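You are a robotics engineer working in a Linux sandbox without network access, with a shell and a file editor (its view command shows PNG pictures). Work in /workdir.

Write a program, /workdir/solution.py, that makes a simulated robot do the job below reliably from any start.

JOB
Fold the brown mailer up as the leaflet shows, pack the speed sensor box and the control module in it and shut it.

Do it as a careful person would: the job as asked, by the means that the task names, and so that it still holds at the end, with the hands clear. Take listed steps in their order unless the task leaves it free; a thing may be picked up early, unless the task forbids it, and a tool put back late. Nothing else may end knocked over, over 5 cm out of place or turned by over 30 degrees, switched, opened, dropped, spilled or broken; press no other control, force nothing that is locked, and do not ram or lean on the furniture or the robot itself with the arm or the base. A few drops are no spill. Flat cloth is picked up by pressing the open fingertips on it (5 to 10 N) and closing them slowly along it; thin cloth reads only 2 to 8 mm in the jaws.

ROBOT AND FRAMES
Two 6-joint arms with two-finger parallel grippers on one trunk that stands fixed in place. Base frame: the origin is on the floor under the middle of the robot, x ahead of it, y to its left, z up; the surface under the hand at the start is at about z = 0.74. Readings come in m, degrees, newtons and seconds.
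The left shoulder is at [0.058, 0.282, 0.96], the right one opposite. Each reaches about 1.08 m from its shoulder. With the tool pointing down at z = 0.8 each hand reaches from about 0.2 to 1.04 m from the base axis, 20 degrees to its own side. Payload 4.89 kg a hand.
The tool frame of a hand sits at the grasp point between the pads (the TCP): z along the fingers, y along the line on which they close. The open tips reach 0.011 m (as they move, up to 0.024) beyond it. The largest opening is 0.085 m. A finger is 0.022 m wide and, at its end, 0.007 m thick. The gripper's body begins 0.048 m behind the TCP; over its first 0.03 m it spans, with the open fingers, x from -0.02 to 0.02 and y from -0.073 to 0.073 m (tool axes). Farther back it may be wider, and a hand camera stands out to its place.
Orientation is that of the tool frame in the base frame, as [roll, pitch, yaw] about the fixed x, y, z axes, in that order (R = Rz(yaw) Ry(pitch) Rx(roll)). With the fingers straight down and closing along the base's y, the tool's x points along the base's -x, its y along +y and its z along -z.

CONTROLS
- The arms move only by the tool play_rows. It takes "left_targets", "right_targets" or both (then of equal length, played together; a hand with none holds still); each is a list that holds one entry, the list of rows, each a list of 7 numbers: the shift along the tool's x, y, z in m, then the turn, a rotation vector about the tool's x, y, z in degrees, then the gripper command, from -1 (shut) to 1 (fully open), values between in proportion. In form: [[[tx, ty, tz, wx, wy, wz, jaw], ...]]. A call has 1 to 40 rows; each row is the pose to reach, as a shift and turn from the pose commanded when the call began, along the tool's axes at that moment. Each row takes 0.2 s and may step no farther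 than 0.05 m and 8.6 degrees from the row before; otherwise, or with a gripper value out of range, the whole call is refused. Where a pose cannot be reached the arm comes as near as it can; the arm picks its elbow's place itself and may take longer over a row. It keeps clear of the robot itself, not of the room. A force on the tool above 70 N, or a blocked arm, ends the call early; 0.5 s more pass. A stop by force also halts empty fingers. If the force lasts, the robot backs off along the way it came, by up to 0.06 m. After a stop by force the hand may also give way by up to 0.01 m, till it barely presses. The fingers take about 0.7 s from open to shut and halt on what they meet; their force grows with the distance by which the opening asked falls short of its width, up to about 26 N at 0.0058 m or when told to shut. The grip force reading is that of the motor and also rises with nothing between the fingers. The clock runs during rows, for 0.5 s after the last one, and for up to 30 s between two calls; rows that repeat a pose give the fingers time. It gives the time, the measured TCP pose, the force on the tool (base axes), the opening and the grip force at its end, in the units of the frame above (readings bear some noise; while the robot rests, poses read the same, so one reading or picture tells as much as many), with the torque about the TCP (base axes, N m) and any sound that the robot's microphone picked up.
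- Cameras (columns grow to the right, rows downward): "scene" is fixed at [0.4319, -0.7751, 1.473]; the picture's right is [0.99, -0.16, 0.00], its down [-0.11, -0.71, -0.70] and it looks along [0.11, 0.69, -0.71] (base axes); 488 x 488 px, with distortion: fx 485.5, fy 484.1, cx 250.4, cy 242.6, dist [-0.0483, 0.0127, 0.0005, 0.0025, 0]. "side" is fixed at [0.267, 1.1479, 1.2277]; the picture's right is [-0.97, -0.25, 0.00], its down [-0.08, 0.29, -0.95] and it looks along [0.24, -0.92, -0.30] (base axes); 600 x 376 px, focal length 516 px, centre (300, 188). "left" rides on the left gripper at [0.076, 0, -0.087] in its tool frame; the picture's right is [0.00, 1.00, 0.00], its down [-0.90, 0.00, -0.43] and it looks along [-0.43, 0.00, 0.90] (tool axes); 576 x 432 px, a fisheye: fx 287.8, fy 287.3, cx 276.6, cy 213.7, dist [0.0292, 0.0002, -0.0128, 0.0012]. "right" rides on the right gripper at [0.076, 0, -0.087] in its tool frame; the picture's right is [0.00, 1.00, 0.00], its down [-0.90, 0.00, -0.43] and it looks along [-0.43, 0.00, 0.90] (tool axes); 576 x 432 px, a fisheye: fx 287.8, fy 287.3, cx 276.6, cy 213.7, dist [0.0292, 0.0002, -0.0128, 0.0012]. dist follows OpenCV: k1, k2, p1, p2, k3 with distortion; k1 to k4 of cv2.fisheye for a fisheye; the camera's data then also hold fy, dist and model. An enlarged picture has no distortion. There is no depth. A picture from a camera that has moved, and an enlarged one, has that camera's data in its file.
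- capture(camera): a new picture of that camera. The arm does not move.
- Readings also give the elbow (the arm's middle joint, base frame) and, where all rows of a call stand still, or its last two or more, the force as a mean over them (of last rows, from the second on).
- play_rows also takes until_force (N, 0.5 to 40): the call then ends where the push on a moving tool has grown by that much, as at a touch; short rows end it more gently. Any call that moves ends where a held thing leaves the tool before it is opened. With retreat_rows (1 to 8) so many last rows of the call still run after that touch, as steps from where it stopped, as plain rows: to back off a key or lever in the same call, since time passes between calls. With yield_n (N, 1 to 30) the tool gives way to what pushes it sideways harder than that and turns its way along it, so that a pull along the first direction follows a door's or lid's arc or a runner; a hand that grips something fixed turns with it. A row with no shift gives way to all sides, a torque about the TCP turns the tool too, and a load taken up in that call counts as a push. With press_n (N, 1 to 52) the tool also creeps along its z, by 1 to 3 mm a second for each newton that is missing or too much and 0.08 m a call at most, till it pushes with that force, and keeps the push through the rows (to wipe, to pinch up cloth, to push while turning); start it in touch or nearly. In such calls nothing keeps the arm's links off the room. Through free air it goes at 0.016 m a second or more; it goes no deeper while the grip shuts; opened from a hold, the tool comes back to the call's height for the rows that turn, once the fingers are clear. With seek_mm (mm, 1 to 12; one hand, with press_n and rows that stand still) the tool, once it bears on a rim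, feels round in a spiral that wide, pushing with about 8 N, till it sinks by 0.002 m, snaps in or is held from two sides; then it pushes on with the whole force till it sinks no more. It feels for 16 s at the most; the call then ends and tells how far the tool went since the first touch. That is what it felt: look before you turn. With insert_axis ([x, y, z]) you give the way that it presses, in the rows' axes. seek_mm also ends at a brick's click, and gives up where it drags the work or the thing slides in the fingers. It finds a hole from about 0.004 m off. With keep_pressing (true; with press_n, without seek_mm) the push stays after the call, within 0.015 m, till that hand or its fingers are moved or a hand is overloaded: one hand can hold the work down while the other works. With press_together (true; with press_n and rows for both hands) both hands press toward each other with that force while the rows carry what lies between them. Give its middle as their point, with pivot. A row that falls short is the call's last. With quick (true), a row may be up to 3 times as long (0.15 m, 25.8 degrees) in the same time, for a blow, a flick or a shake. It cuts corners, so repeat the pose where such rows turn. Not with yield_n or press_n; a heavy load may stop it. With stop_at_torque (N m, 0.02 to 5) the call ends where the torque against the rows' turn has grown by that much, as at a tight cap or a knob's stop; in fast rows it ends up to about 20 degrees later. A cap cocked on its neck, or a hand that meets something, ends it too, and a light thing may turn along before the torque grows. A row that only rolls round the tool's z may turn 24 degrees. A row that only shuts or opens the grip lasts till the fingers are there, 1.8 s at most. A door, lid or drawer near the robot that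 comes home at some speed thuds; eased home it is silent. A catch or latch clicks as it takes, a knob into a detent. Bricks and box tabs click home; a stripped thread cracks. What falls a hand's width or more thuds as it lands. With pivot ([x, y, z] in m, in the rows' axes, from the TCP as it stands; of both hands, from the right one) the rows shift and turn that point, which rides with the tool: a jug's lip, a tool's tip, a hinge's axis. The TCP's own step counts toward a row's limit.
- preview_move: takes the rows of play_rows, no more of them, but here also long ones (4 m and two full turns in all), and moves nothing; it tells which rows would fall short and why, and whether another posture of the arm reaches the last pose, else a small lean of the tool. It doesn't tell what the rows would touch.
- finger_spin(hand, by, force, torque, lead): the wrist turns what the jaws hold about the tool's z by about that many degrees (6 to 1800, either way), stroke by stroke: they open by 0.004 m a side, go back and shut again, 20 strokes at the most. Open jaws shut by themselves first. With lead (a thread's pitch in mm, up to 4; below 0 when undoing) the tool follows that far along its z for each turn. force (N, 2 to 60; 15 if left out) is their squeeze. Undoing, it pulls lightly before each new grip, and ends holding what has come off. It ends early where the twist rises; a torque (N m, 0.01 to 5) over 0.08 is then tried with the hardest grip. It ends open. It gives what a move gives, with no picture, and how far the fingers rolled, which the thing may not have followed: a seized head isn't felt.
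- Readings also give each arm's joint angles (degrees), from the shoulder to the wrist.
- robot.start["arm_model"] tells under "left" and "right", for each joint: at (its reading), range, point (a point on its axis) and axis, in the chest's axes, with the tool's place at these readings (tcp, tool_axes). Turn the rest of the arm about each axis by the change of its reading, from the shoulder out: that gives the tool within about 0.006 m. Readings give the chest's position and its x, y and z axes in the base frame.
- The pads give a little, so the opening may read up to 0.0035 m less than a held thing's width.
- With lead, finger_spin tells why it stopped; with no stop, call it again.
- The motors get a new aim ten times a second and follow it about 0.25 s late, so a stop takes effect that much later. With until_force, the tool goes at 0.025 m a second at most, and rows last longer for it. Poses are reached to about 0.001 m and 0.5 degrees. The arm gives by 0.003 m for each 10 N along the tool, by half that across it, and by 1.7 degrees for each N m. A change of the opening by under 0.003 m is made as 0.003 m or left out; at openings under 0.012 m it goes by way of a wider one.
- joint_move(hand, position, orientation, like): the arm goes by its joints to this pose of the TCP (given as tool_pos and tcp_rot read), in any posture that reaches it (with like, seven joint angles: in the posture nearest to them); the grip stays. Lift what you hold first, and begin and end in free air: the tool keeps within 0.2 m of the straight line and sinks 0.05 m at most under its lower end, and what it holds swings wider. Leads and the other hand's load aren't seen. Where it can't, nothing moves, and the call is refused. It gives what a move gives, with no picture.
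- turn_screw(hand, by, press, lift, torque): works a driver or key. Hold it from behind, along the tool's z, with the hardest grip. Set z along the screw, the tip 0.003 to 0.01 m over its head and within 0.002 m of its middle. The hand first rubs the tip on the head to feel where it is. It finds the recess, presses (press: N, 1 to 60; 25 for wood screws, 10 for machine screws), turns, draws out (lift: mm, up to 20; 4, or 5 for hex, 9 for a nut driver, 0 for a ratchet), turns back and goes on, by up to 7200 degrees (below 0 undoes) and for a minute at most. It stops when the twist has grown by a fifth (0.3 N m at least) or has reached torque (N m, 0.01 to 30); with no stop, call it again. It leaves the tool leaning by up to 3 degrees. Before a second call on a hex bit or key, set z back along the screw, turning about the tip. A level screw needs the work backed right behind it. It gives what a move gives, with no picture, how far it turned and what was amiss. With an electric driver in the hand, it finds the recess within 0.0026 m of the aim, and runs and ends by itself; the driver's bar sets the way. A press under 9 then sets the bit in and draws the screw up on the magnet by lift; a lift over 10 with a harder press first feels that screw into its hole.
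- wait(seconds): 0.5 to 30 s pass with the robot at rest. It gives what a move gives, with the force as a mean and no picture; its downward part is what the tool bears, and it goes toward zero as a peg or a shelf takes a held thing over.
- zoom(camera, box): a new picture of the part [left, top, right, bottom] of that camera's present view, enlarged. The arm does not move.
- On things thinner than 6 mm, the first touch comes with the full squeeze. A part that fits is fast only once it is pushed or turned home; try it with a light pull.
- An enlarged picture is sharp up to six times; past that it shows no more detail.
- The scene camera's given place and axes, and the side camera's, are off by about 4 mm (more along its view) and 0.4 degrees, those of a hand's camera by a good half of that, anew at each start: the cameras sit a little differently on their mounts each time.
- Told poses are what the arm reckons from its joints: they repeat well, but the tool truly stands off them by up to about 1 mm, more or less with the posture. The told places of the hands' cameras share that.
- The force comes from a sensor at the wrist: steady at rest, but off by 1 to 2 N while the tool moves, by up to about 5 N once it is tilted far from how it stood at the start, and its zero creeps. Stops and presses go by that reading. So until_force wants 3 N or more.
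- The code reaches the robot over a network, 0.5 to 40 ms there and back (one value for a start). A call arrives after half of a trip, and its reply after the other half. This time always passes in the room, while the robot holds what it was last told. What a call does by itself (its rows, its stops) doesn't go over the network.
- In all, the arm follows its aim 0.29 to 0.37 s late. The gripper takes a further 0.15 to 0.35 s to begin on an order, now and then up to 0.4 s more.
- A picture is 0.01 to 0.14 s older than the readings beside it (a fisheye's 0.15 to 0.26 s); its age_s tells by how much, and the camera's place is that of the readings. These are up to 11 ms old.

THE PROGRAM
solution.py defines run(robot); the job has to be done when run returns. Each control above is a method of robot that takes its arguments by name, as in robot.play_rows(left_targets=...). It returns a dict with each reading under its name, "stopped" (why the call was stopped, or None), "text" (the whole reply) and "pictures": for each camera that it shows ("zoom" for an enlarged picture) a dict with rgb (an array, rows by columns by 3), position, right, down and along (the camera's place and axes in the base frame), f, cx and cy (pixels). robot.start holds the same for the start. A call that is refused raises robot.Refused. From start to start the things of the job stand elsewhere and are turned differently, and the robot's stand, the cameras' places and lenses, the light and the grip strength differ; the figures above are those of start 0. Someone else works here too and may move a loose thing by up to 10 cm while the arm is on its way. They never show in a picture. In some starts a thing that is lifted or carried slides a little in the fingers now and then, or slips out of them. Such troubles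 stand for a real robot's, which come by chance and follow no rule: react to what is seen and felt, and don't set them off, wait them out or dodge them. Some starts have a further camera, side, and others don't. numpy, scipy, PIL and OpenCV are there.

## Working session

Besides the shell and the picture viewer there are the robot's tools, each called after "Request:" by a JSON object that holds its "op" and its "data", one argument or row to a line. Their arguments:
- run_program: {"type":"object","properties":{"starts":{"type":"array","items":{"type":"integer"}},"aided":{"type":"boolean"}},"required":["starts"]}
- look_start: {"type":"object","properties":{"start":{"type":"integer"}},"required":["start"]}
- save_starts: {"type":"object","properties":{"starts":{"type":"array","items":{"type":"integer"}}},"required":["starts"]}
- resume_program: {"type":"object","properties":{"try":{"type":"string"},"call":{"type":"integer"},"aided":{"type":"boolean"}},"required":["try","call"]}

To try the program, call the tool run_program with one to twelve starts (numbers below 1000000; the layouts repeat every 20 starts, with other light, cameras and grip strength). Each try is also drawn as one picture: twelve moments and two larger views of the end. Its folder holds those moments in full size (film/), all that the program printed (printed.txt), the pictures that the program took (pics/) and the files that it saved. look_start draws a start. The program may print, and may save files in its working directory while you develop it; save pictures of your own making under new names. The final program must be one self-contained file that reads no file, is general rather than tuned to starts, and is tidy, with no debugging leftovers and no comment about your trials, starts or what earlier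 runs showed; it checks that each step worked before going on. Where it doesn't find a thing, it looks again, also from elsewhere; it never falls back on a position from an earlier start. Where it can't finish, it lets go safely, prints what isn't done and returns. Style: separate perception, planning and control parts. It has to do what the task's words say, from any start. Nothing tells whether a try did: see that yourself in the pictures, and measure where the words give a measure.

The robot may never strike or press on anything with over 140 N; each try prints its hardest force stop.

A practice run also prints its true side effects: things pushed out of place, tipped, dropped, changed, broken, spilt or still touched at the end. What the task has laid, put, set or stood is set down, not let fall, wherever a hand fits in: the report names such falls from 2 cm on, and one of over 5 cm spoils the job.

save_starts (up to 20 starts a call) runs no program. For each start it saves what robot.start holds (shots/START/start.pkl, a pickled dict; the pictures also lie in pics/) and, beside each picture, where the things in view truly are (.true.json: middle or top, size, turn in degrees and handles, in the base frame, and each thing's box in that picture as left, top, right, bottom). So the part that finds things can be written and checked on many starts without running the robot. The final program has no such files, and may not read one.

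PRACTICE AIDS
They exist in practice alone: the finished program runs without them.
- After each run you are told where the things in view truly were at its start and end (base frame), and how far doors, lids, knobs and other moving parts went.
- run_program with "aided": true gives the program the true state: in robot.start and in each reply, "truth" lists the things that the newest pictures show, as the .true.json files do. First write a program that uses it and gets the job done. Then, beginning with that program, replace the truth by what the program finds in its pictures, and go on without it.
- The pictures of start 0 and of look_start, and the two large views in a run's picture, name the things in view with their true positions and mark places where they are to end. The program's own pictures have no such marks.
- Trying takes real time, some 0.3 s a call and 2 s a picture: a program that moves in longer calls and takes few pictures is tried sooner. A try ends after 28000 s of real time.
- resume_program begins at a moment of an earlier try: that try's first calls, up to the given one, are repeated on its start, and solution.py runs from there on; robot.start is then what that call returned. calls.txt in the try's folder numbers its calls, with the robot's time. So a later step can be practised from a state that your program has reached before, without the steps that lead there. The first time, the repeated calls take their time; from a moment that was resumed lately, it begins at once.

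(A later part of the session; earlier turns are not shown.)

```bash
cd /workdir; cat src/plan.py; cat src/ctrl.py
```

```text
# ======================================================================================
# Planning
# Poses in the mailer's frame are those of the right hand; the left hand works their mirror image.
# ======================================================================================

CAMERA_IN_TOOL = vec(76, 0, -87)
BLANK_MIDDLE = vec(0, 20, 0)
ROBOT_FRONT = 195
TABLE_DEPTH = 380
DRAG_GAIN = 1.25
GRIP_DEPTH = 12


def attitude(lean_u, lean_v, camera):
    """Axes of a hand that points down, its body leaning by these degrees and its camera toward this azimuth."""
    return rotation(-lean_v, lean_u, 0) @ rotation(0, 0, camera) @ np.diag([1., -1, -1])


def shifted(pose, du=0, dv=0, dz=0):
    return pose._replace(at=pose.at + vec(du, dv, dz))


def backed(pose, distance):
    return pose._replace(at=pose.at - pose.axes[:, 2] * distance)


def opened(pose, gap):
    return pose._replace(gap=gap)


def mirrored(pose):
    flip = vec(-1, 1, 1)
    return Pose(pose.at * flip, flip[:, None] * pose.axes * vec(1, -1, 1), pose.gap)


def tips_of(pose, fingers=(-1, 1)):
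    return tip_points(pose.gap, fingers) @ pose.axes.T + pose.at


def touching(axes, gap, point, normal, fingers=(-1, 1)):
    """The pose at which the fingertips press along normal on a face, at point."""
    tips = tip_points(gap, fingers) @ axes.T
    lead = tips @ normal
    weight = np.exp(lead - lead.max())
    middle = weight @ tips / weight.sum()
    return Pose(point - middle - normal * (lead.max() - middle @ normal), axes, gap)


def on_panel(angles, name, radius, u, axes, gap=0, fingers=(-1, 1)):
    """The fingertips on a panel's outer face, this far from its crease."""
    point, out, normal = crease(angles, name)
    return touching(axes, gap, point + radius * out - normal * CARD / 2 + vec(u, 0, 0), normal, fingers)


def raised_to(pose, lowest):
    return shifted(pose, dz=max(0, lowest - tips_of(pose)[:, 2].min()))


def between(keys, counts):
    keys = np.array(keys, float)
    return [keys[0]] + [a + (b - a) * k / n for a, b, n in zip(keys, keys[1:], counts) for k in range(1, n + 1)]


# ---- Looking

def looking(axes, target, distance):
    """The pose whose camera has target in the free part of its picture."""
    return Pose(target - axes @ (distance * vec(-sin(8), 0, cos(8)) + CAMERA_IN_TOOL), axes, WIDE_OPEN)


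def watch_pose():
    return looking(attitude(40, 8, -90), vec(0, 45, 30), 420)


def calibration_poses():
    return [looking(attitude(*angles), vec(20, 45, 0), distance) for angles, distance in (
        ((48, 0, 180), 350), ((25, 0, 0), 360), ((36, -8, 55), 380))]


def survey_pose(hand, x, y, tilt):
    """In the frame of the table: the camera above (x, y), tilted toward the robot."""
    axes = attitude(tilt, 0, 180)
    return Pose(vec(x, -SIDE[hand] * y, 370) - axes @ CAMERA_IN_TOOL, axes, WIDE_OPEN)


# ---- Where the mailer is worked on

def station_at_edge(edge, height):
    """The lid points away from the robot and the front wall hangs over the table's edge."""
    return Frame(vec(edge + 85, 0, height), -90)


def station_for_back(edge, height):
    """Turned so that the right hand reaches behind the lid and the left arm keeps clear of its shoulder."""
    return Frame(vec(edge + 85, 0, height), -108)


def station_for_tray(edge, height):
    """Far enough from the shoulders for hands that lean outward."""
    return Frame(vec(max(edge + 75, 445), 0, height), -90)


def lies_at(frame, station, slack=1):
    u, v, _ = station.from_base(frame.origin) / slack
    return abs(u) < 20 and abs(v) < 5 and abs(wrapped(frame.yaw - station.yaw)) < 2.5 * slack


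def blank_route(frame, goal, edge):
    """Frames along which the flat blank is turned and slid to goal, clear of the robot and the table's back."""
    start, end = frame.to_base(BLANK_MIDDLE), goal.to_base(BLANK_MIDDLE)
    turn = wrapped(goal.yaw - frame.yaw)
    rim = rim_points(Mailer(Frame(vec(0, 0, 0), 0), {}))[:, 0] - BLANK_MIDDLE
    route = [Frame(start, frame.yaw)]
    for share in np.linspace(0, 1, int(abs(turn) / 6) + 2):
        turned = Frame(start + (end - start) * share, frame.yaw + turn * share)
        reach = rim @ turned.axes[0]
        turned.origin[0] = max(min(turned.origin[0], edge + TABLE_DEPTH - reach.max()), ROBOT_FRONT - reach.min())
        route.append(turned)
    return route


def drag_paths(route, edge):
    """One stroke along the route, with a hand on each side of the blank's middle, and the frame that it ends at.

    The hands go a little farther than the blank is to, since the card creeps under them.
    """
    turns = DRAG_GAIN * (np.unwrap([frame.yaw for frame in route], period=360) - route[0].yaw)
    places = [route[0].origin + DRAG_GAIN * (frame.origin - route[0].origin) for frame in route]
    for count in range(len(route), 1, -1):
        bearings = 90 - turns[count - 1] / 2 + turns[:count]
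        points = {hand: np.array([place[:2] - SIDE[hand] * 100 * vec(cos(bearing), sin(bearing))
                                  for place, bearing in zip(places, bearings)]) for hand in HANDS}
        if abs(turns[count - 1]) <= 104 and min(own[:, 0].min() for own in points.values()) > edge + 20:
            break
    paths = {hand: [pressing(*point, attitude(0, -SIDE[hand] * 22, 180)) for point in points[hand]] for hand in HANDS}
    return paths, Frame(route[count - 1].to_base(-BLANK_MIDDLE), route[count - 1].yaw)


def is_in_the_way(place, route):
    return abs(place[1]) < 325 or min(np.linalg.norm((frame.origin - place)[:2]) for frame in route) < 320


def parking_places(place, route, edge):
    side = np.sign(place[1])
    y = side * max(385, max(side * frame.origin[1] for frame in route) + 335)
    return [vec(edge + x, y + side * dy, place[2]) for dy in (0, 60) for x in (140, 220, 90, 290)]


# ---- Holding the mailer

def pressing(u, v, axes, gap=0):
    return touching(axes, gap, vec(u, v, CARD), -UP)


HOLD_ON_LID = pressing(0, 135, attitude(15, -25, -90))
HOLD_ON_FAR_WALL = pressing(-105, -27, attitude(38, 0, -90))
HOLD_FOR_LIFT = pressing(0, -20, attitude(25, -25, -45))
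HOLD_ON_BASE = pressing(45, 28, attitude(30, -14, -90))
HOLD_ON_SIDE_FLAP = pressing(144, -18, attitude(45, 0, 180), 45)


def pinch_on_front(tip_height):
    axes = attitude(25, 0, 0)
    return Pose(vec(28, -51.5, tip_height) - axes[:, 2] * tip_reach(0), axes, 62)


def hold_on_side_wall():
    axes = attitude(22, 0, 0)
    return Pose(vec(89.5, 0, 63.3) - axes @ vec(-1.5, 0, tip_reach(50)), axes, 50)


# ---- Raising the flaps that lie flat on the table

FLAPS = {'tuck': ('tuck', 53.7, 0, 180), 'inner': ('right top', 64.7, -27, -90)}


def on_flap_edge(flap, angle, squeeze):
    """Shut, upright fingers whose back bears on a flap's free edge, so that friction lifts it to this angle."""
    name, length, along, camera = FLAPS[flap]
    point, out, normal = crease({name: angle}, name)
    level = crease({}, name)[1]
    corner = point + along * abs(level[[1, 0, 2]]) + (length - squeeze) * out - normal * CARD / 2
    return Pose(corner + 7 * level + UP * tip_reach(0), attitude(0, 0, camera), 0)


def lid_lift_path(last):
    """The fingers go under the tuck flap from the side and raise lid and back wall by it."""
    shaft = np.vstack([tip_points(0) - UP * depth for depth in range(0, 28, 2)])
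    path = []
    for angle in np.r_[steps(0, 10, 2), steps(13, last, 3)]:
        axes = attitude(42, np.interp(angle, [30, 100], [0, 20]), 180)
        point, out, normal = crease({'back': angle, 'lid': min(angle * 0.75, 10), 'tuck': 28}, 'tuck')
        radius, u = np.interp(angle, [0, 2, 10, last], [40, 40, 8, 28]), np.interp(angle, [0, 6], [66, 62])
        at = point + radius * out + vec(u, 0, 0) - axes[:, 2] * tip_reach(0)
        under = shaft @ axes.T + at
        at = at - normal * (((under[under[:, 0] < 72.5] - point) @ normal).max() + CARD / 2)
        path.append((angle, raised_to(Pose(at, axes, 0), 1)))
    return path


# ---- Front and back wall

def on_front(angle):
    """Shut fingers that hold the front wall at this angle: by its edge while it is low, then by its face."""
    axes = attitude(0, -np.interp(angle, [20, 60], [15, 25]), 90)
    point, out, normal = crease({'front': angle}, 'front')
    if axes[:, 2] @ normal >= 0:
        return on_panel({'front': angle}, 'front', np.interp(angle, [70, 110, 125, 175], [49, 54, 54, 44]), 45, axes)
    rim = point + vec(45, 0, 0) - normal * CARD / 2 + np.interp(angle, [20, 45], [57.5, 59.5]) * out
    return Pose(rim - axes @ vec(11 * np.sign(axes[:, 0] @ normal), 0, tip_reach(0) - 11), axes, 0)


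def on_back(angle):
    """Shut fingers behind the back wall: high up on the lid at first, then on the wall itself."""
    axes = attitude(np.interp(angle, [65, 120], [30, 5]), np.interp(angle, [65, 120], [46, 25]), -90)
    return on_panel({'back': angle}, 'back', np.interp(angle, [88, 108, 125, 175], [120, 54, 54, 44]), -35, axes)


def behind_lid(angle):
    return on_panel({'back': angle}, 'back', 130, 50, attitude(30, 30, -90))


def wall_angle_at(name, pose):
    """The angle of a wall that the fingertips bear on at this pose."""
    tips, angles = tips_of(pose), np.arange(100, 185, 0.5)
    lead = [((tips - point) @ normal).max() + CARD / 2 for point, _, normal in (crease({name: a}, name) for a in angles)]
    return angles[np.abs(lead).argmin()]


# ---- Ears and side walls

def ear_path(wall, last):
    """Shut fingers sweep an ear inward, well past the angle at which it is to rest.

    The back wall isn't held, and if it tips forward its ear jams on the card below. So that ear is pushed
    low and far out, by fingers that rise as they go, while the hand winds its way round the lid's wing.
    """
    keys = {  # ear, lean along u and v, the camera's azimuth, radius and height of the touch
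        'back': [(-15, 44, 20, -166, 37, 7), (15, 42, 4, -150, 37, 8), (45, 37, -16, -175, 37, 15),
                 (75, 39, -27, -178, 36, 20), (110, 35, -32, -122, 33, 15), (160, 28, -30, -105, 33, 15)],
        'front': [(100, 6, -14, -90, 33, 32), (150, 6, -6, -90, 33, 32)]}
    name, (angles, *columns), path = f'right {wall} ear', np.transpose(keys[wall]), []
    for angle in steps(-62 if wall == 'back' else -55, last, 7):
        *leans, radius, height = (np.interp(angle, angles, column) for column in columns)
        pose = on_panel({wall: 90, name: angle}, name, radius, 0, attitude(*leans))
        path.append((angle, shifted(pose, dz=height - tips_of(pose)[:, 2].min())))
    return path


def side_path():
    """The inner finger raises the side and rolls the inner wall down over the ears; the outer one backs the wall."""
    keys = [  # outer wall, wall top, inner wall, radius of the touch, lean along u and v, opening, outer finger's slack
        (0, 0, 15, 44, 40, 0, 0, 0), (2, 6, 34, 44, 40, 0, 0, 0), (20, 8, 44, 42, 40, 0, 0, 0),
        (55, 8, 44, 42, 32, -5, 0, 0), (90, 9, 46, 42, 22, -9, 44, 0), (90, 12, 70, 36, 20, -12, 50, 6),
        (90, 12, 100, 34, 20, -14, 44, 1), (90, 12, 135, 32, 10, -15, 30, 0), (90, 28, 133, 32, 0, -18, 18, 0)]
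    path = []
    for outer, top, inner, radius, lean_u, lean_v, gap, slack in between(keys, (2, 4, 6, 6, 4, 5, 5, 4)):
        angles = {'right outer': outer, 'right top': top, 'right inner': inner}
        axes = attitude(lean_u, lean_v, -90)
        point, out, normal = crease(angles, 'right inner')
        finger = 1 if axes[0, 1] < 0 else -1
        if axes[:, 2] @ normal < 0 and outer < 45:
            pose = Pose(point - normal * CARD / 2 + 60 * out - axes @ vec(0, finger * 12.5, tip_reach(0) - 16), axes, gap)
        else:
            for _ in range(6):
                pose = on_panel(angles, 'right inner', radius, 0, axes, gap, (finger,))
                if inner >= 70:
                    gap += 89.5 + slack - tips_of(pose, (-finger,))[:, 0].min()
        path.append(raised_to(pose, 2))
    return path


def on_ridge(lean, gap, height):
    """The fingers straddle the double wall; the edge of the leaning palm is over its ridge at this height."""
    axes = attitude(0, -lean, -90)
    return Pose(vec(84.6, -22, height) - axes @ vec(15, 0, -48), axes, gap)


# ---- The lid

def before_lid(angle):
    """Shut fingers on the inner face of the lid."""
    point, out, normal = crease({**TRAY, 'lid': angle}, 'lid')
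    axes = attitude(28, np.interp(angle, [-70, -5], [0, -36]), -90)
    return touching(axes, 0, point + 68 * out + normal * CARD / 2 + vec(50, 0, 0), -normal)


def across_lid(lid, gap, offset=0):
    """The fingers point in from the side, within the lid's plane, and close across it."""
    point, out, normal = crease({**TRAY, 'lid': lid}, 'lid')
    along = -cos(38) * vec(1, 0, 0) - sin(38) * out
    at = point + 60 * out + vec(54, 0, 0) + normal * offset - along * tip_reach(0)
    return Pose(at, np.column_stack([np.cross(normal, along), normal, along]), gap)


def wing_path(lid):
    """The front finger sweeps a wing round; the other one comes to lie behind the lid."""
    axes = across_lid(lid, 0).axes
    hinge, rise, inward = crease({**TRAY, 'lid': lid}, 'lid')
    path = []
    for angle in steps(-20, 150, 8):
        point, out, normal = crease({**TRAY, 'lid': lid, 'right wing': angle}, 'right wing')
        contact = point + 60 * rise + np.interp(angle, [60, 150], [36, 30]) * out - normal * CARD / 2
        gap = 44
        for _ in range(5):
            pose = touching(axes, gap, contact, normal, (1,))
            if angle > 95:
                gap += (pose.at - hinge) @ inward - gap / 2 + CARD / 2 + np.interp(angle, [95, 130], [5, 0])
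        path.append((angle, pose))
    return path


def on_tuck(lid, angle):
    axes = attitude(30, np.interp(lid + angle, [0, 90], [30, 0]), -90)
    return on_panel({**TRAY, 'lid': lid, 'tuck': angle}, 'tuck', 38, 30, axes)


def shut_path(first):
    """The back finger brings the lid down; the front one presses the tuck flap in until it is behind the front wall."""
    keys = [  # lid, tuck flap, the back finger's distance from the flap, lean, opening
        (first, 60, 8, 28, 80), (0, 60, 14, 25, 80), (30, 60, 20, 22, 80), (40, 62, 22, 14, 56), (46, 88, 27, -8, 0),
        (53, 114, 31, -24, 0), (67, 107, 29, -22, 34), (73, 102, 26, -15, 45), (92, 90, 18, -5, 50)]
    path = []
    for lid, tuck, back, lean, gap in between(keys, (7, 5, 3, 4, 4, 4, 2, 5)):
        angles, axes = {**TRAY, 'lid': lid, 'tuck': tuck}, attitude(15, lean, 0)
        behind = 1 if axes[1, 1] > 0 else -1
        corner, _, inward = crease(angles, 'tuck')
        for _ in range(12):
            pose = on_panel(angles, 'lid', 100 - back, 20, axes, gap, (behind,))
            if 40 < lid <= 67:
                gap = np.clip(gap + ((tips_of(pose, (-behind,)) - corner) @ inward).max() + CARD / 2, 0, 76)
        path.append(pose)
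    return path


# ---- The items

def over_item(top, camera, width):
    """Upright fingers across an item whose top has its middle at top."""
    return Pose(top + UP * (tip_reach(width) - GRIP_DEPTH), attitude(0, 0, camera), width)


def packing_poses(item, top):
    """The hand with an item: in the mailer, as deep as the knuckles allow; above it; and out beside it."""
    inside = opened(over_item(vec(0, -5, max(top + 2, 21 + GRIP_DEPTH)), 0, item.width), item.width - 5)
    above = opened(over_item(vec(0, -5, 72 + item.height), 0, item.width), item.width - 5)
    return inside, above, shifted(above, du=190)


# ======================================================================================
# Control
# ======================================================================================

LOWEST_AZIMUTH = {'left': -45, 'right': 45}
CRUISE = 270


class Trouble(Exception):
    """A step did not go as planned."""


class Slipped(Trouble):
    """What was carried has left the fingers."""


def angle_between(axes, other):
    return np.degrees(Rotation.from_matrix(axes.T @ other).magnitude())


def rows_through(pose, path, step, turn):
    """Poses from pose along path, no more than step and turn apart."""
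    rows = []
    for goal in path:
        twist = Rotation.from_matrix(pose.axes.T @ goal.axes).as_rotvec(degrees=True)
        count = int(max(np.linalg.norm(goal.at - pose.at) / step, np.linalg.norm(twist) / turn) - 1e-6) + 1
        rows += [Pose(pose.at + (goal.at - pose.at) * share, pose.axes @ rotation(*twist * share),
                      pose.gap + (goal.gap - pose.gap) * share) for share in np.arange(1, count + 1) / count]
        pose = goal
    return rows


def leans_of(axes, hand):
    """The inverse of attitude(), with the azimuth in the range that this hand's wrist covers."""
    up = -axes[:, 2]
    level = np.hypot(up[0], up[1])
    lean = up[:2] / max(level, 1e-9) * np.degrees(np.arctan2(level, up[2]))
    x = rotation(lean[1], -lean[0], 0) @ axes[:, 0]
    return vec(*lean, (np.degrees(np.arctan2(x[1], x[0])) - LOWEST_AZIMUTH[hand]) % 360 + LOWEST_AZIMUTH[hand])


class Arms:
    """Both arms, in the base frame. It keeps track of the poses that the robot was last told."""

    def __init__(self, robot):
        self.robot, self.reading = robot, robot.start
        self.aims = {hand: self.sensed(hand) for hand in HANDS}
        self.mounts = {hand: np.zeros(6) for hand in HANDS}
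        self.clicks = 0

    def sensed(self, hand):
        axes = Rotation.from_euler('xyz', self.reading[f'{hand}_tcp_rot'], degrees=True).as_matrix()
        return Pose(1000 * vec(*self.reading[f'{hand}_tool_pos']), axes, 1000 * self.reading[f'{hand}_gripper_width'])

    def force(self, hand):
        return vec(*self.reading[f'{hand}_wrist_force'])

    def rebase(self, hand):
        self.aims[hand] = opened(self.sensed(hand), self.aims[hand].gap)

    def view(self, hand):
        picture = self.robot.capture(camera=hand)['pictures'][hand]
        return View(hand, picture, {name: self.sensed(name) for name in HANDS}, self.mounts[hand])

    def move(self, paths, step=30, turn=8, carrying=False, **options):
        """Plays each hand's path. True if a touch, asked for by until_force, ended it."""
        rows = {hand: rows_through(self.aims[hand], path, step, turn) for hand, path in paths.items()}
        count = max(map(len, rows.values()))
        rows = {hand: own + own[-1:] * (count - len(own)) for hand, own in rows.items()}
        for first in range(0, count, 40):
            batch = {hand: own[first:first + 40] for hand, own in rows.items()}
            stopped = self.play(batch, options)
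            if not stopped:
                continue
            if 'held thing' in stopped:
                if carrying:
                    raise Slipped('it slipped from the fingers')
                rest = {hand: own[first + self.nearest(hand, batch[hand]):] for hand, own in rows.items()}
                return self.move(rest, step, turn, **options)
            if 'until_force' in options and 'fell short' not in stopped:
                return True
            raise Trouble(f'a move ended early ({stopped})')
        return False

    def nearest(self, hand, poses):
        return int(np.argmin([np.linalg.norm(pose.at - self.aims[hand].at) for pose in poses]))

    def play(self, batch, options):
        targets = {}
        for hand, poses in batch.items():
            at, axes, _ = self.aims[hand]
            targets[f'{hand}_targets'] = [[
                np.r_[axes.T @ (pose.at - at) / 1000, Rotation.from_matrix(axes.T @ pose.axes).as_rotvec(degrees=True),
                      np.clip(2 * pose.gap / WIDE_OPEN - 1, -1, 1)].tolist() for pose in poses]]
        try:
            self.reading = self.robot.play_rows(**targets, **options)
        except self.robot.Refused as refusal:
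            raise Trouble(f'the move was refused: {refusal}') from None
        self.clicks += 'click' in self.reading['text']
        stopped = self.reading['stopped']
        for hand, poses in batch.items():
            self.aims[hand] = poses[-1]
            unexplained = np.linalg.norm(self.sensed(hand).at - poses[-1].at) - np.linalg.norm(self.force(hand)) / 1.8
            if stopped or unexplained > 3:
                self.rebase(hand)
            if not stopped and unexplained > 12:
                stopped = f'the {hand} hand fell short'
        return stopped

    def fly(self, goals, height):
        """Up to height at least, across while the hand turns, and down to the goal."""
        paths = {}
        for hand, goal in goals.items():
            start = self.aims[hand]
            first, last = (np.r_[pose.at[:2], max(height, pose.at[2]), leans_of(pose.axes, hand)] for pose in (start, goal))
            count = int(max(np.linalg.norm((last - first)[:3]) / 40, np.linalg.norm((last - first)[3:]) / 7.5)) + 1
            across = [Pose(row[:3], attitude(*row[3:]), goal.gap) for row in np.linspace(first, last, count + 1)[1:]]
            paths[hand] = [start._replace(at=first[:3]), *across, goal, goal]
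        self.move(paths, step=45, turn=8.4)
        for hand, goal in goals.items():
            sensed = self.sensed(hand)
            if np.linalg.norm(sensed.at - goal.at) > 1.5 or angle_between(sensed.axes, goal.axes) > 0.8:
                self.rebase(hand)


class Hand:
    """One hand, told in a frame on the table. A mirrored hand plays the mirror image of what it is told."""

    def __init__(self, arms, name, frame, mirror):
        self.arms, self.name, self.frame, self.mirror = arms, name, frame, mirror

    def to_base(self, pose):
        at, axes, gap = mirrored(pose) if self.mirror else pose
        return Pose(self.frame.to_base(at), self.frame.axes @ axes, gap)

    def from_base(self, pose):
        pose = Pose(self.frame.from_base(pose.at), self.frame.axes.T @ pose.axes, pose.gap)
        return mirrored(pose) if self.mirror else pose

    @property
    def aim(self):
        return self.from_base(self.arms.aims[self.name])

    @property
    def actual(self):
        return self.from_base(self.arms.sensed(self.name))

    @property
    def force(self):
        return self.frame.axes.T @ self.arms.force(self.name) * vec(-1 if self.mirror else 1, 1, 1)

    def move(self, *path, **options):
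        return self.arms.move({self.name: [self.to_base(pose) for pose in path]}, **options)

    def fly(self, goal, height=CRUISE):
        self.arms.fly({self.name: self.to_base(goal)}, self.frame.origin[2] + height)

    def close(self, gap=0):
        self.move(opened(self.aim, gap), opened(self.aim, gap))
        return self.actual.gap

    def release(self, gap):
        self.move(opened(self.aim, gap), opened(self.aim, gap))
        self.arms.rebase(self.name)

    def press(self, pose, force):
        """From above pose, comes down on it and bears on it with force. Gives the depth of the aim."""
        self.move(shifted(pose, dz=8), step=15)
        unloaded, depth = self.force[2], min(force / 4, 6)
        for _ in range(4):
            self.move(shifted(pose, dz=-depth), step=2)
            felt = self.force[2] - unloaded
            if felt > 0.9 * force:
                break
            depth += np.clip((force - felt) / max(felt / depth, 3), 1, 6)
        if felt < 0.6 * force:
            raise Trouble('the fingertips found nothing firm to hold')
        return depth

    def lift_off(self):
        self.move(shifted(self.aim, dz=16), step=4)
        self.move(shifted(self.aim, dz=70))
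```

```bash
cd /workdir; cat src/head.py; cat src/see.py
```

```text
"""Fold the brown mailer, pack the speed sensor box and the control module in it, and shut it.

Lengths are in mm and angles in degrees. The mailer's own frame has its origin on the table under
the middle of the base panel, u toward its right side wall, v toward the lid and z up.
A pose is (TCP, tool axes, opening of the fingers).

Parts: geometry, perception, planning, control, and the job that ties them together.
"""
from collections import namedtuple

import cv2
import numpy as np
from scipy.spatial.transform import Rotation

# ======================================================================================
# Geometry
# ======================================================================================

HANDS = ('left', 'right')
SIDE = {'left': -1, 'right': 1}
OTHER = {'left': 'right', 'right': 'left'}
TABLE_HEIGHT = 740.0
CARD = 3.0
WIDE_OPEN = 85.0

Pose = namedtuple('Pose', 'at axes gap')


def vec(*values):
    return np.array(values, float)


UP = vec(0, 0, 1)


def cos(degrees):
    return np.cos(np.radians(degrees))


def sin(degrees):
    return np.sin(np.radians(degrees))


def wrapped(degrees, period=360):
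    return (degrees + period / 2) % period - period / 2


def rotation(*degrees):
    """The matrix of a rotation vector."""
    return cv2.Rodrigues(np.radians(vec(*degrees)))[0]


def steps(start, end, size):
    return np.linspace(start, end, int(abs(end - start) / size) + 2)


class Frame:
    """A level frame on the table."""

    def __init__(self, origin, yaw):
        self.origin, self.yaw = np.array(origin, float), wrapped(yaw)
        self.axes = rotation(0, 0, yaw)

    def to_base(self, points):
        return np.asarray(points) @ self.axes.T + self.origin

    def from_base(self, points):
        return (np.asarray(points) - self.origin) @ self.axes


def panel_table():
    """The die-cut blank, flat. For each panel: parent, a point on its crease, outward direction, outline."""
    def both_halves(half):
        return half + [(-u, v) for u, v in reversed(half)]

    corner = [(52.5 + 20 * cos(a), 245 + 20 * sin(a)) for a in range(0, 91, 30)]
    notch = [(11 * cos(a), -111 + 11 * sin(a)) for a in range(0, 90, 30)]
    ear = [(85, 54.5), (128, 54.5), (132, 58), (132, 93), (107, 108), (85, 109.5)]
    wing = [(77, 115), (88, 117.5), (98, 124), (108, 133), (118, 144), (128, 157), (128, 187), (77, 205)]
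    table = {
        'base': (None, (0, 0), (0, 1), both_halves([(88, -51.5), (88, 51.5)])),
        'front': ('base', (0, -51.5), (0, -1), both_halves([(85, -51.5), (85, -111)] + notch)),
        'back': ('base', (0, 51.5), (0, 1), both_halves([(85, 51.5), (85, 111.3)])),
        'lid': ('back', (0, 111.3), (0, 1), both_halves([(77, 111.3), (77, 211.3)])),
        'tuck': ('lid', (0, 211.3), (0, 1), both_halves([(72.5, 211.3)] + corner)),
    }
    for side, s in SIDE.items():
        for name, parent, point, outline in (
                ('outer', 'base', (88, 0), [(88, -52.7), (148.3, -52.7), (148.3, 52.7), (88, 52.7)]),
                ('top', f'{side} outer', (148.3, 0), [(148.3, -49), (155, -49), (155, 49), (148.3, 49)]),
                ('inner', f'{side} top', (155, 0), [(155, -49), (213, -45.7), (213, 45.7), (155, 49)]),
                ('front ear', 'front', (85, -51.5), [(u, -v) for u, v in ear]),
                ('back ear', 'back', (85, 51.5), ear),
                ('wing', 'lid', (77, 111.3), wing)):
            table[f'{side} {name}'] = parent, (s * point[0], point[1]), (s, 0), [(s * u, v) for u, v in outline]
    return table


PANELS = panel_table()
TRAY = {name: 90 for name in PANELS if name not in ('base', 'lid', 'tuck', 'left wing', 'right wing')}


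def fold(angles):
    """For each panel, the turn and the shift that take its flat points (mid-card) to where they are."""
    placed = {'base': (np.eye(3), UP * CARD / 2)}
    for name, (parent, point, out, _) in PANELS.items():
        if parent:
            turn, shift = placed[parent]
            angle, pivot = angles.get(name, 0.0), vec(*point, 0)
            own = rotation(out[1] * angle, -out[0] * angle, 0)
            placed[name] = turn @ own, shift + turn @ (pivot - own @ pivot)
    return placed


def crease(angles, name):
    """A panel's point on its crease, its outward direction and the normal of its inner face."""
    turn, shift = fold(angles)[name]
    _, point, out, _ = PANELS[name]
    return shift + turn @ vec(*point, 0), turn @ vec(*out, 0), turn[:, 2]


def tip_reach(gap):
    """How far the fingertips lie beyond the TCP at this opening."""
    return np.sqrt(57.1 ** 2 - (gap / 2 - 5) ** 2) - 32.9


def tip_points(gap, fingers=(-1, 1)):
    """The outline of the fingers' rounded ends, in the tool frame."""
    end, points = tip_reach(gap), []
    for finger in fingers:
        for s in (-1, 1):
            for a in range(0, 91, 15):
                x, z = 6.5 + 4.5 * cos(a), end - 4.5 + 4.5 * sin(a)
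                points += [(s * x, finger * (gap / 2 + depth), z) for depth in (0, 7)]
            points += [(s * 7, finger * (gap / 2 + 11), end - 6), (s * 7, finger * (gap / 2 + 12.5), end - 10)]
    return np.array(points)


# An item's top is drawn as patches (x0, y0, x1, y1, colour as a share of the table's red, green and blue).
Item = namedtuple('Item', 'name length width height patches')
WHITE, BLUE, PRINT, DARK, GREY = (1.5, 1.4, 1.3), (.5, .7, 1.2), (.95, .9, .85), (.5, .47, .44), (1.2, 1.12, 1.05)
ITEMS = (
    Item('speed sensor box', 100, 46, 18, (
        (-50, -23, 50, 23, WHITE), (-50, 11, 50, 21.5, BLUE), (-50, -21.5, 50, -19.5, BLUE), (-33, -2, 33, 9, PRINT))),
    Item('control module', 89, 50, 18, (
        (-44.5, -25, 29, 25, DARK), (-29, -14, 13, 14, WHITE), (29, -13, 44.5, 13, GREY))),
)


# ======================================================================================
# Perception
# ======================================================================================

Mailer = namedtuple('Mailer', 'frame angles')
CARD_TINT = 0.40
GOOD_FIT = 0.025
CONTENTS = np.array([(u, v, z) for u in (-60, 60) for v in (-38, 32) for z in (CARD, 42)])


def hand_spheres(pose, with_body):
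    """Spheres (centre, radius) that cover a gripper."""
    spheres = [((0, s * (pose.gap / 2 + 6), z), 15) for s in (-1, 1) for z in steps(tip_reach(pose.gap) - 8, -30, 10)]
    spheres += [((0, s * y, -50), 24) for s in (-1, 1) for y in (0, 30, 55)]
    if with_body:
        spheres += [((0, 0, z), 60) for z in range(-80, -300, -40)] + [((80, 0, -100), 32)]
    return [(pose.at + pose.axes @ vec(*centre), radius) for centre, radius in spheres]


class View:
    """A picture from a hand's fisheye, with its colours measured against the table's.

    tint is log(red / blue): 0 on the table, a little more on the floor, most on card.
    evidence is 1 on card, -1 where there is none, and 0 where a hand or darkness hides the answer.
    """

    def __init__(self, hand, picture, hand_poses, mount):
        self.hand, self.mount = hand, mount
        self.place = 1000 * vec(*picture['position'])
        self.axes = Rotation.from_matrix([picture[k] for k in ('right', 'down', 'along')]).as_matrix()
        self.focal, self.centre = vec(picture['f'], picture['fy']), vec(picture['cx'], picture['cy'])
        self.distortion = np.r_[picture['dist'][::-1], 1]
        colour = cv2.GaussianBlur(picture['rgb'].astype(np.float32), (0, 0), 0.7) + 4
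        tint = np.log(colour[..., 0] / colour[..., 2])
        clear = self.clear_of(hand_poses, tint.shape)
        lit = clear & (colour.mean(2) > 60)
        table = lit & (abs(tint - np.percentile(tint[lit], 20)) < 0.04)
        self.colour = colour / np.median(colour[table], 0)
        self.tint = tint - np.median(tint[table])
        self.seen = (clear & (self.colour.mean(2) > 0.2)).astype(np.float32)
        self.evidence = np.clip((self.tint - CARD_TINT) / 0.08, -1, 1) * self.seen

    def clear_of(self, hand_poses, shape):
        clear = np.ones(shape, np.uint8)
        for hand, pose in hand_poses.items():
            for centre, radius in hand_spheres(pose, hand != self.hand):
                ray = centre - self.place
                if ray @ self.axes[2] > 0:
                    size = self.focal[0] * np.arcsin(min(1, radius / np.linalg.norm(ray)))
                    cv2.circle(clear, [int(c) for c in self.project(centre)], int(size) + 3, 0, -1)
        return clear > 0

    def project(self, points, mount=None):
        """Pixels of base-frame points. mount is how the camera sits off its told place: a shift and a turn."""
        mount = self.mount if mount is None else mount
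        rays = ((points - self.place) @ self.axes.T - mount[:3]) @ rotation(*mount[3:])
        radius = np.hypot(rays[..., 0], rays[..., 1]) + 1e-9
        angle = np.minimum(np.arctan2(radius, rays[..., 2]), 1.5)
        return rays[..., :2] * (angle * np.polyval(self.distortion, angle ** 2) / radius)[..., None] * self.focal + self.centre

    def from_above(self, layer, centre, reach, cell):
        """A layer of the picture laid on the level plane through centre: columns along x, rows along y."""
        return sample(layer, self.project(plan_points(centre, reach, cell)))


def plan_points(centre, reach, cell):
    ticks = np.arange(-round(reach / cell), round(reach / cell) + 1) * cell
    x, y = np.meshgrid(ticks, ticks)
    return centre + np.stack([x, y, 0 * x], -1)


def sample(layer, pixels):
    pixels = pixels.astype(np.float32)
    return cv2.remap(layer, pixels[..., 0], pixels[..., 1], cv2.INTER_LINEAR)


def fill_hull(canvas, points, value=1):
    cv2.fillConvexPoly(canvas, cv2.convexHull(np.round(points.reshape(-1, 2) * 8).astype(np.int32)), value, shift=3)


def best_match(plan, centre, cell, pattern, yaws, method):
    """The best score of a pattern on a plan around centre, and the frame of the pattern's middle there."""
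    size, best = len(plan), (-np.inf, None)
    for yaw in yaws:
        turn = cv2.getRotationMatrix2D(((size - 1) / 2, (size - 1) / 2), float(yaw), 1)
        scores = cv2.matchTemplate(cv2.warpAffine(plan, turn, (size, size)), pattern, method)
        _, score, _, peak = cv2.minMaxLoc(scores)
        if score > best[0]:
            offset = (vec(*peak) - (vec(*scores.shape[::-1]) - 1) / 2) * cell
            best = score, Frame(Frame(centre, yaw).to_base(vec(*offset, 0)), yaw)
    return best


def find_table_edge(views, height):
    """The x of the table's front edge, or None."""
    centre, reach, cell, found = vec(400, 0, height), 450, 2, []
    for view in views:
        tint, seen = (view.from_above(layer, centre, reach, cell) for layer in (view.tint, view.seen))
        table = (seen > 0.99) & (abs(tint) < 0.13)
        floor = (seen > 0.99) & (tint > 0.15) & (tint < CARD_TINT)
        for table_row, floor_row in zip(table, floor):
            starts = np.flatnonzero(np.convolve(table_row, np.ones(20), 'valid') == 20)
            if len(starts) and starts[0] > 12 and floor_row[starts[0] - 12:starts[0] - 2].all():
                found.append(centre[0] - reach + (starts[0] - 0.5) * cell)
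    return float(np.median(found)) if len(found) > 50 else None


def item_pattern(item, cell):
    half = np.ceil(vec(item.length / 2 + 6, item.width / 2 + 6) / cell).astype(int)
    fine = np.full(((2 * half[1] + 1) * 4, (2 * half[0] + 1) * 4, 3), 0.92, np.float32)
    for *corners, colour in item.patches:
        (x0, y0), (x1, y1) = np.round((np.reshape(corners, (2, 2)) / cell + half + 0.5) * 4).astype(int)
        fine[y0:y1, x0:x1] = colour
    return cv2.GaussianBlur(cv2.resize(fine, None, fx=0.25, fy=0.25, interpolation=cv2.INTER_AREA) - 1, (0, 0), 0.8)


def match_item(item, view, near, reach, allowed=None):
    """The score and the frame of the middle of an item's top, sought around near and at its height."""
    layer = (view.colour - 1) * (view.seen * (view.evidence < 0))[..., None]

    def match(centre, span, cell, yaws, mask=None):
        plan = view.from_above(layer, centre, span, cell)
        if mask:
            plan *= mask(plan_points(centre, span, cell))[..., None]
        plan += np.random.default_rng(0).normal(0, 0.03, plan.shape).astype(np.float32)
        return best_match(plan, centre, cell, item_pattern(item, cell), yaws, cv2.TM_CCOEFF_NORMED)

    _, frame = match(near, reach + 65, 3, range(0, 360, 10), allowed)
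    _, frame = match(frame.origin, 85, 1, frame.yaw + np.r_[steps(-8, 8, 2), steps(172, 188, 2)])
    return match(frame.origin, 70, 1, frame.yaw + steps(-1.5, 1.5, 0.6))


def find_item(item, views, near, reach, allowed=None):
    """The frame of an item's top, or None if no view shows it."""
    score, frame = max((match_item(item, view, near, reach, allowed) for view in views), key=lambda match: match[0])
    return frame if score > 0.65 else None


def find_item_on_table(item, views, edge, height):
    return find_item(item, views, vec(edge + 200, 0, height + item.height), 560,
                     lambda points: (points[..., 0] > edge) & (points[..., 0] < edge + 440))


def is_bare_table(views, centre, reach):
    for view in views:
        tint, seen = (view.from_above(layer, centre, reach, 4) for layer in (view.tint, view.seen))
        if ((seen > 0.99) & (abs(tint) < 0.1)).mean() > 0.97:
            return True
    return False


def outline_samples():
    """Points along the outline of each panel on both faces of the card, and whose neighbours they are."""
    flat, following = {}, []
    for name, (_, _, _, outline) in PANELS.items():
        corners = np.array(outline, float)
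        rim = np.vstack([np.linspace(a, b, int(np.linalg.norm(b - a) / 6) + 1, endpoint=False)
                         for a, b in zip(corners, np.roll(corners, -1, 0))])
        flat[name] = np.stack([np.c_[rim, np.full(len(rim), z)] for z in (-CARD / 2, CARD / 2)], 1)
        following += list(len(following) + np.roll(np.arange(len(rim)), -1))
    return flat, np.array(following)


RIMS, FOLLOWING = outline_samples()
RIM_ENDS = np.cumsum([len(rim) for rim in RIMS.values()])[:-1]


def rim_points(mailer):
    """The outline samples in the base frame: sample, face, coordinate."""
    placed = fold(mailer.angles)
    return mailer.frame.to_base(np.vstack([rim @ placed[name][0].T + placed[name][1] for name, rim in RIMS.items()]))


def silhouette(pixels, shape):
    mask = np.zeros(shape, np.float32)
    for panel in np.split(pixels, RIM_ENDS):
        fill_hull(mask, panel)
    return mask


def overlap(mailer, views):
    points = rim_points(mailer)
    return sum((silhouette(view.project(points), view.tint.shape) * view.evidence).sum() for view in views)


def misfit(mailer, views):
    """The share of the mailer's area in the pictures that disagrees with this model of it."""
    points, wrong, area = rim_points(mailer), 0, 1e-6
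    for view in views:
        mask = silhouette(view.project(points), view.tint.shape)
        core, near, around = (change(mask, np.ones((size, size), np.uint8))
                              for change, size in ((cv2.erode, 5), (cv2.dilate, 5), (cv2.dilate, 31)))
        fill_hull(core, view.project(mailer.frame.to_base(CONTENTS)), 0)
        wrong += (core * (view.evidence < -0.5)).sum() + ((around - near) * (view.evidence > 0.5)).sum()
        area += (mask * view.seen).sum()
    return wrong / area if area > 2000 else 1.0


def search_mailer(mailer, views, reach, yaws):
    """The mailer moved to where its outline best covers the card that is seen within reach."""
    cell, half = 5, 70
    centre, best = mailer.frame.origin, []
    points = rim_points(mailer)
    groups = [[view] for view in views] if mailer.angles else [views]
    for group in groups:
        eye = group[0].place
        cast = eye + (points - eye) * ((eye[2] - centre[2]) / (eye[2] - points[..., 2]))[..., None]
        mask = silhouette(mailer.frame.from_base(cast)[..., :2] / cell + half, (2 * half + 1,) * 2)
        pattern = 2 * mask - cv2.dilate(mask, np.ones((13, 13), np.uint8))
        plan = sum(view.from_above(view.evidence, centre, reach + half * cell, cell) for view in group)
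        _, frame = best_match(np.clip(plan, -1, 1), centre, cell, pattern, mailer.frame.yaw + yaws, cv2.TM_CCORR)
        best.append(Mailer(frame, mailer.angles))
    return max(best, key=lambda found: overlap(found, views))


def scan_creases(mailer, views, spans):
    """Each crease in turn is set to the angle in its span that covers the most card; ties keep the old angle."""
    for name, (low, high) in spans.items():
        old = mailer.angles.get(name, 0.0)
        options = [Mailer(mailer.frame, {**mailer.angles, name: a}) for a in (old, *steps(low, high, 6))]
        mailer = max(options, key=lambda option: overlap(option, views) - abs(option.angles[name] - old))
    return mailer


def outline_edges(view, points, reach):
    """For the samples on the model's silhouette: sample, face, outward normal and the card's edge in the picture."""
    pixels = view.project(points)
    mask = silhouette(pixels, view.tint.shape)
    middle = pixels.mean(1)
    along = middle[FOLLOWING] - middle[np.argsort(FOLLOWING)]
    across = along[:, ::-1] * (1, -1) / (np.linalg.norm(along, axis=1, keepdims=True) + 1e-9)
    index, normal = np.tile(np.arange(len(pixels)), 2), np.vstack([across, -across])
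    face = np.einsum('nfc,nc->nf', pixels[index], normal).argmax(1)
    start = pixels[index, face]

    def profile(layer, offsets):
        return sample(layer, start[:, None] + normal[:, None] * offsets[:, None])

    usable = (profile(mask, vec(2, 3.5, 5)).max(1) < 0.1) & (np.linalg.norm(along[index], axis=1) > 2.5)
    offsets = np.arange(-reach - 2, reach + 2.1, 0.5)
    tint, seen = profile(view.tint, offsets), profile(view.seen, offsets) > 0.99
    inside, outside = tint[:, :-8], tint[:, 8:]
    is_edge = (inside > CARD_TINT) & (outside < CARD_TINT) & (inside - outside > 0.15) & seen[:, :-8] & seen[:, 8:]
    drop = np.where(is_edge, tint[:, 3:-5] - tint[:, 5:-3], -1) - 0.003 * abs(offsets[4:-4])
    rows, peak = np.arange(len(index)), drop.argmax(1)
    window = tint[rows[:, None], peak[:, None] + np.arange(9)]
    share = (window - window[:, -1:]) / np.maximum(window[:, :1] - window[:, -1:], 0.1)
    distance = offsets[peak] + 0.5 * (np.clip(share, 0, 1).sum(1) - 0.5)
    keep = usable & is_edge[rows, peak]
    return index[keep], face[keep], normal[keep], (start + normal * distance[:, None])[keep]


def fit_mailer(mailer, views, creases=(), mounts=None):
    """Place, turn and the named creases fitted to the card's edges. Given mounts are fitted too, in place."""
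    hands = sorted(mounts or ())
    start = np.r_[mailer.frame.origin[:2], mailer.frame.yaw, [mailer.angles.get(name, 0.0) for name in creases],
                  np.zeros(6 * len(hands))]
    spread = np.r_[30, 30, 10, [4] * len(creases), [0.7, 0.7, 1, 0.1, 0.1, 0.1] * len(hands)]

    def unpack(x):
        frame = Frame(vec(*x[:2], mailer.frame.origin[2]), x[2])
        return (Mailer(frame, {**mailer.angles, **dict(zip(creases, x[3:]))}),
                dict(zip(hands, x[3 + len(creases):].reshape(-1, 6))))

    def residuals(x, edges):
        model, offsets = unpack(x)
        points = rim_points(model)
        return np.concatenate([((view.project(points[index, face], offsets.get(view.hand)) - target) * normal).sum(1)
                               for view, (index, face, normal, target) in zip(views, edges)])

    x = start.copy()
    for reach in (12, 10, 7, 5, 3, 3):
        points = rim_points(unpack(x)[0])
        edges = [outline_edges(view, points, reach) for view in views]
        misses = residuals(x, edges)
        slope = np.transpose([(residuals(x + nudge, edges) - misses) / 0.01 for nudge in 0.01 * np.eye(len(x))])
        change = np.zeros(len(x))
        for _ in range(5):
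            weighted = slope.T / (1 + ((misses + slope @ change) / (reach / 4)) ** 2)
            change = np.linalg.solve(weighted @ slope + np.diag(spread ** -2), (start - x) / spread ** 2 - weighted @ misses)
        x += change
        for hand, offset in unpack(x)[1].items():
            mounts[hand][:] = offset
    return unpack(x)[0]


def fit_folds(mailer, views, spans):
    """The mailer fitted to the views, with the creases that may lie anywhere in their spans."""
    mailer = fit_mailer(mailer, views, list(spans))
    return fit_mailer(scan_creases(mailer, views, spans), views, list(spans)) if spans else mailer


def recognise_mailer(guess, views, spans):
    """As fit_folds; where that explains the views badly, the mailer is sought farther off, then with all creases free."""
    def better(*options):
        return min(options, key=lambda option: misfit(option, views))

    mailer = fit_folds(guess, views, spans)
    for reach, yaws in ((160, np.arange(-45, 46, 3)), (260, np.arange(0, 360, 4))):
        if misfit(mailer, views) > GOOD_FIT:
            mailer = better(mailer, fit_folds(search_mailer(guess, views, reach, yaws), views, spans))
    if misfit(mailer, views) > 2 * GOOD_FIT:
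        mailer = better(mailer, fit_folds(mailer, views, {name: (-60, 130) for name in PANELS if name != 'base'}))
    return mailer
```

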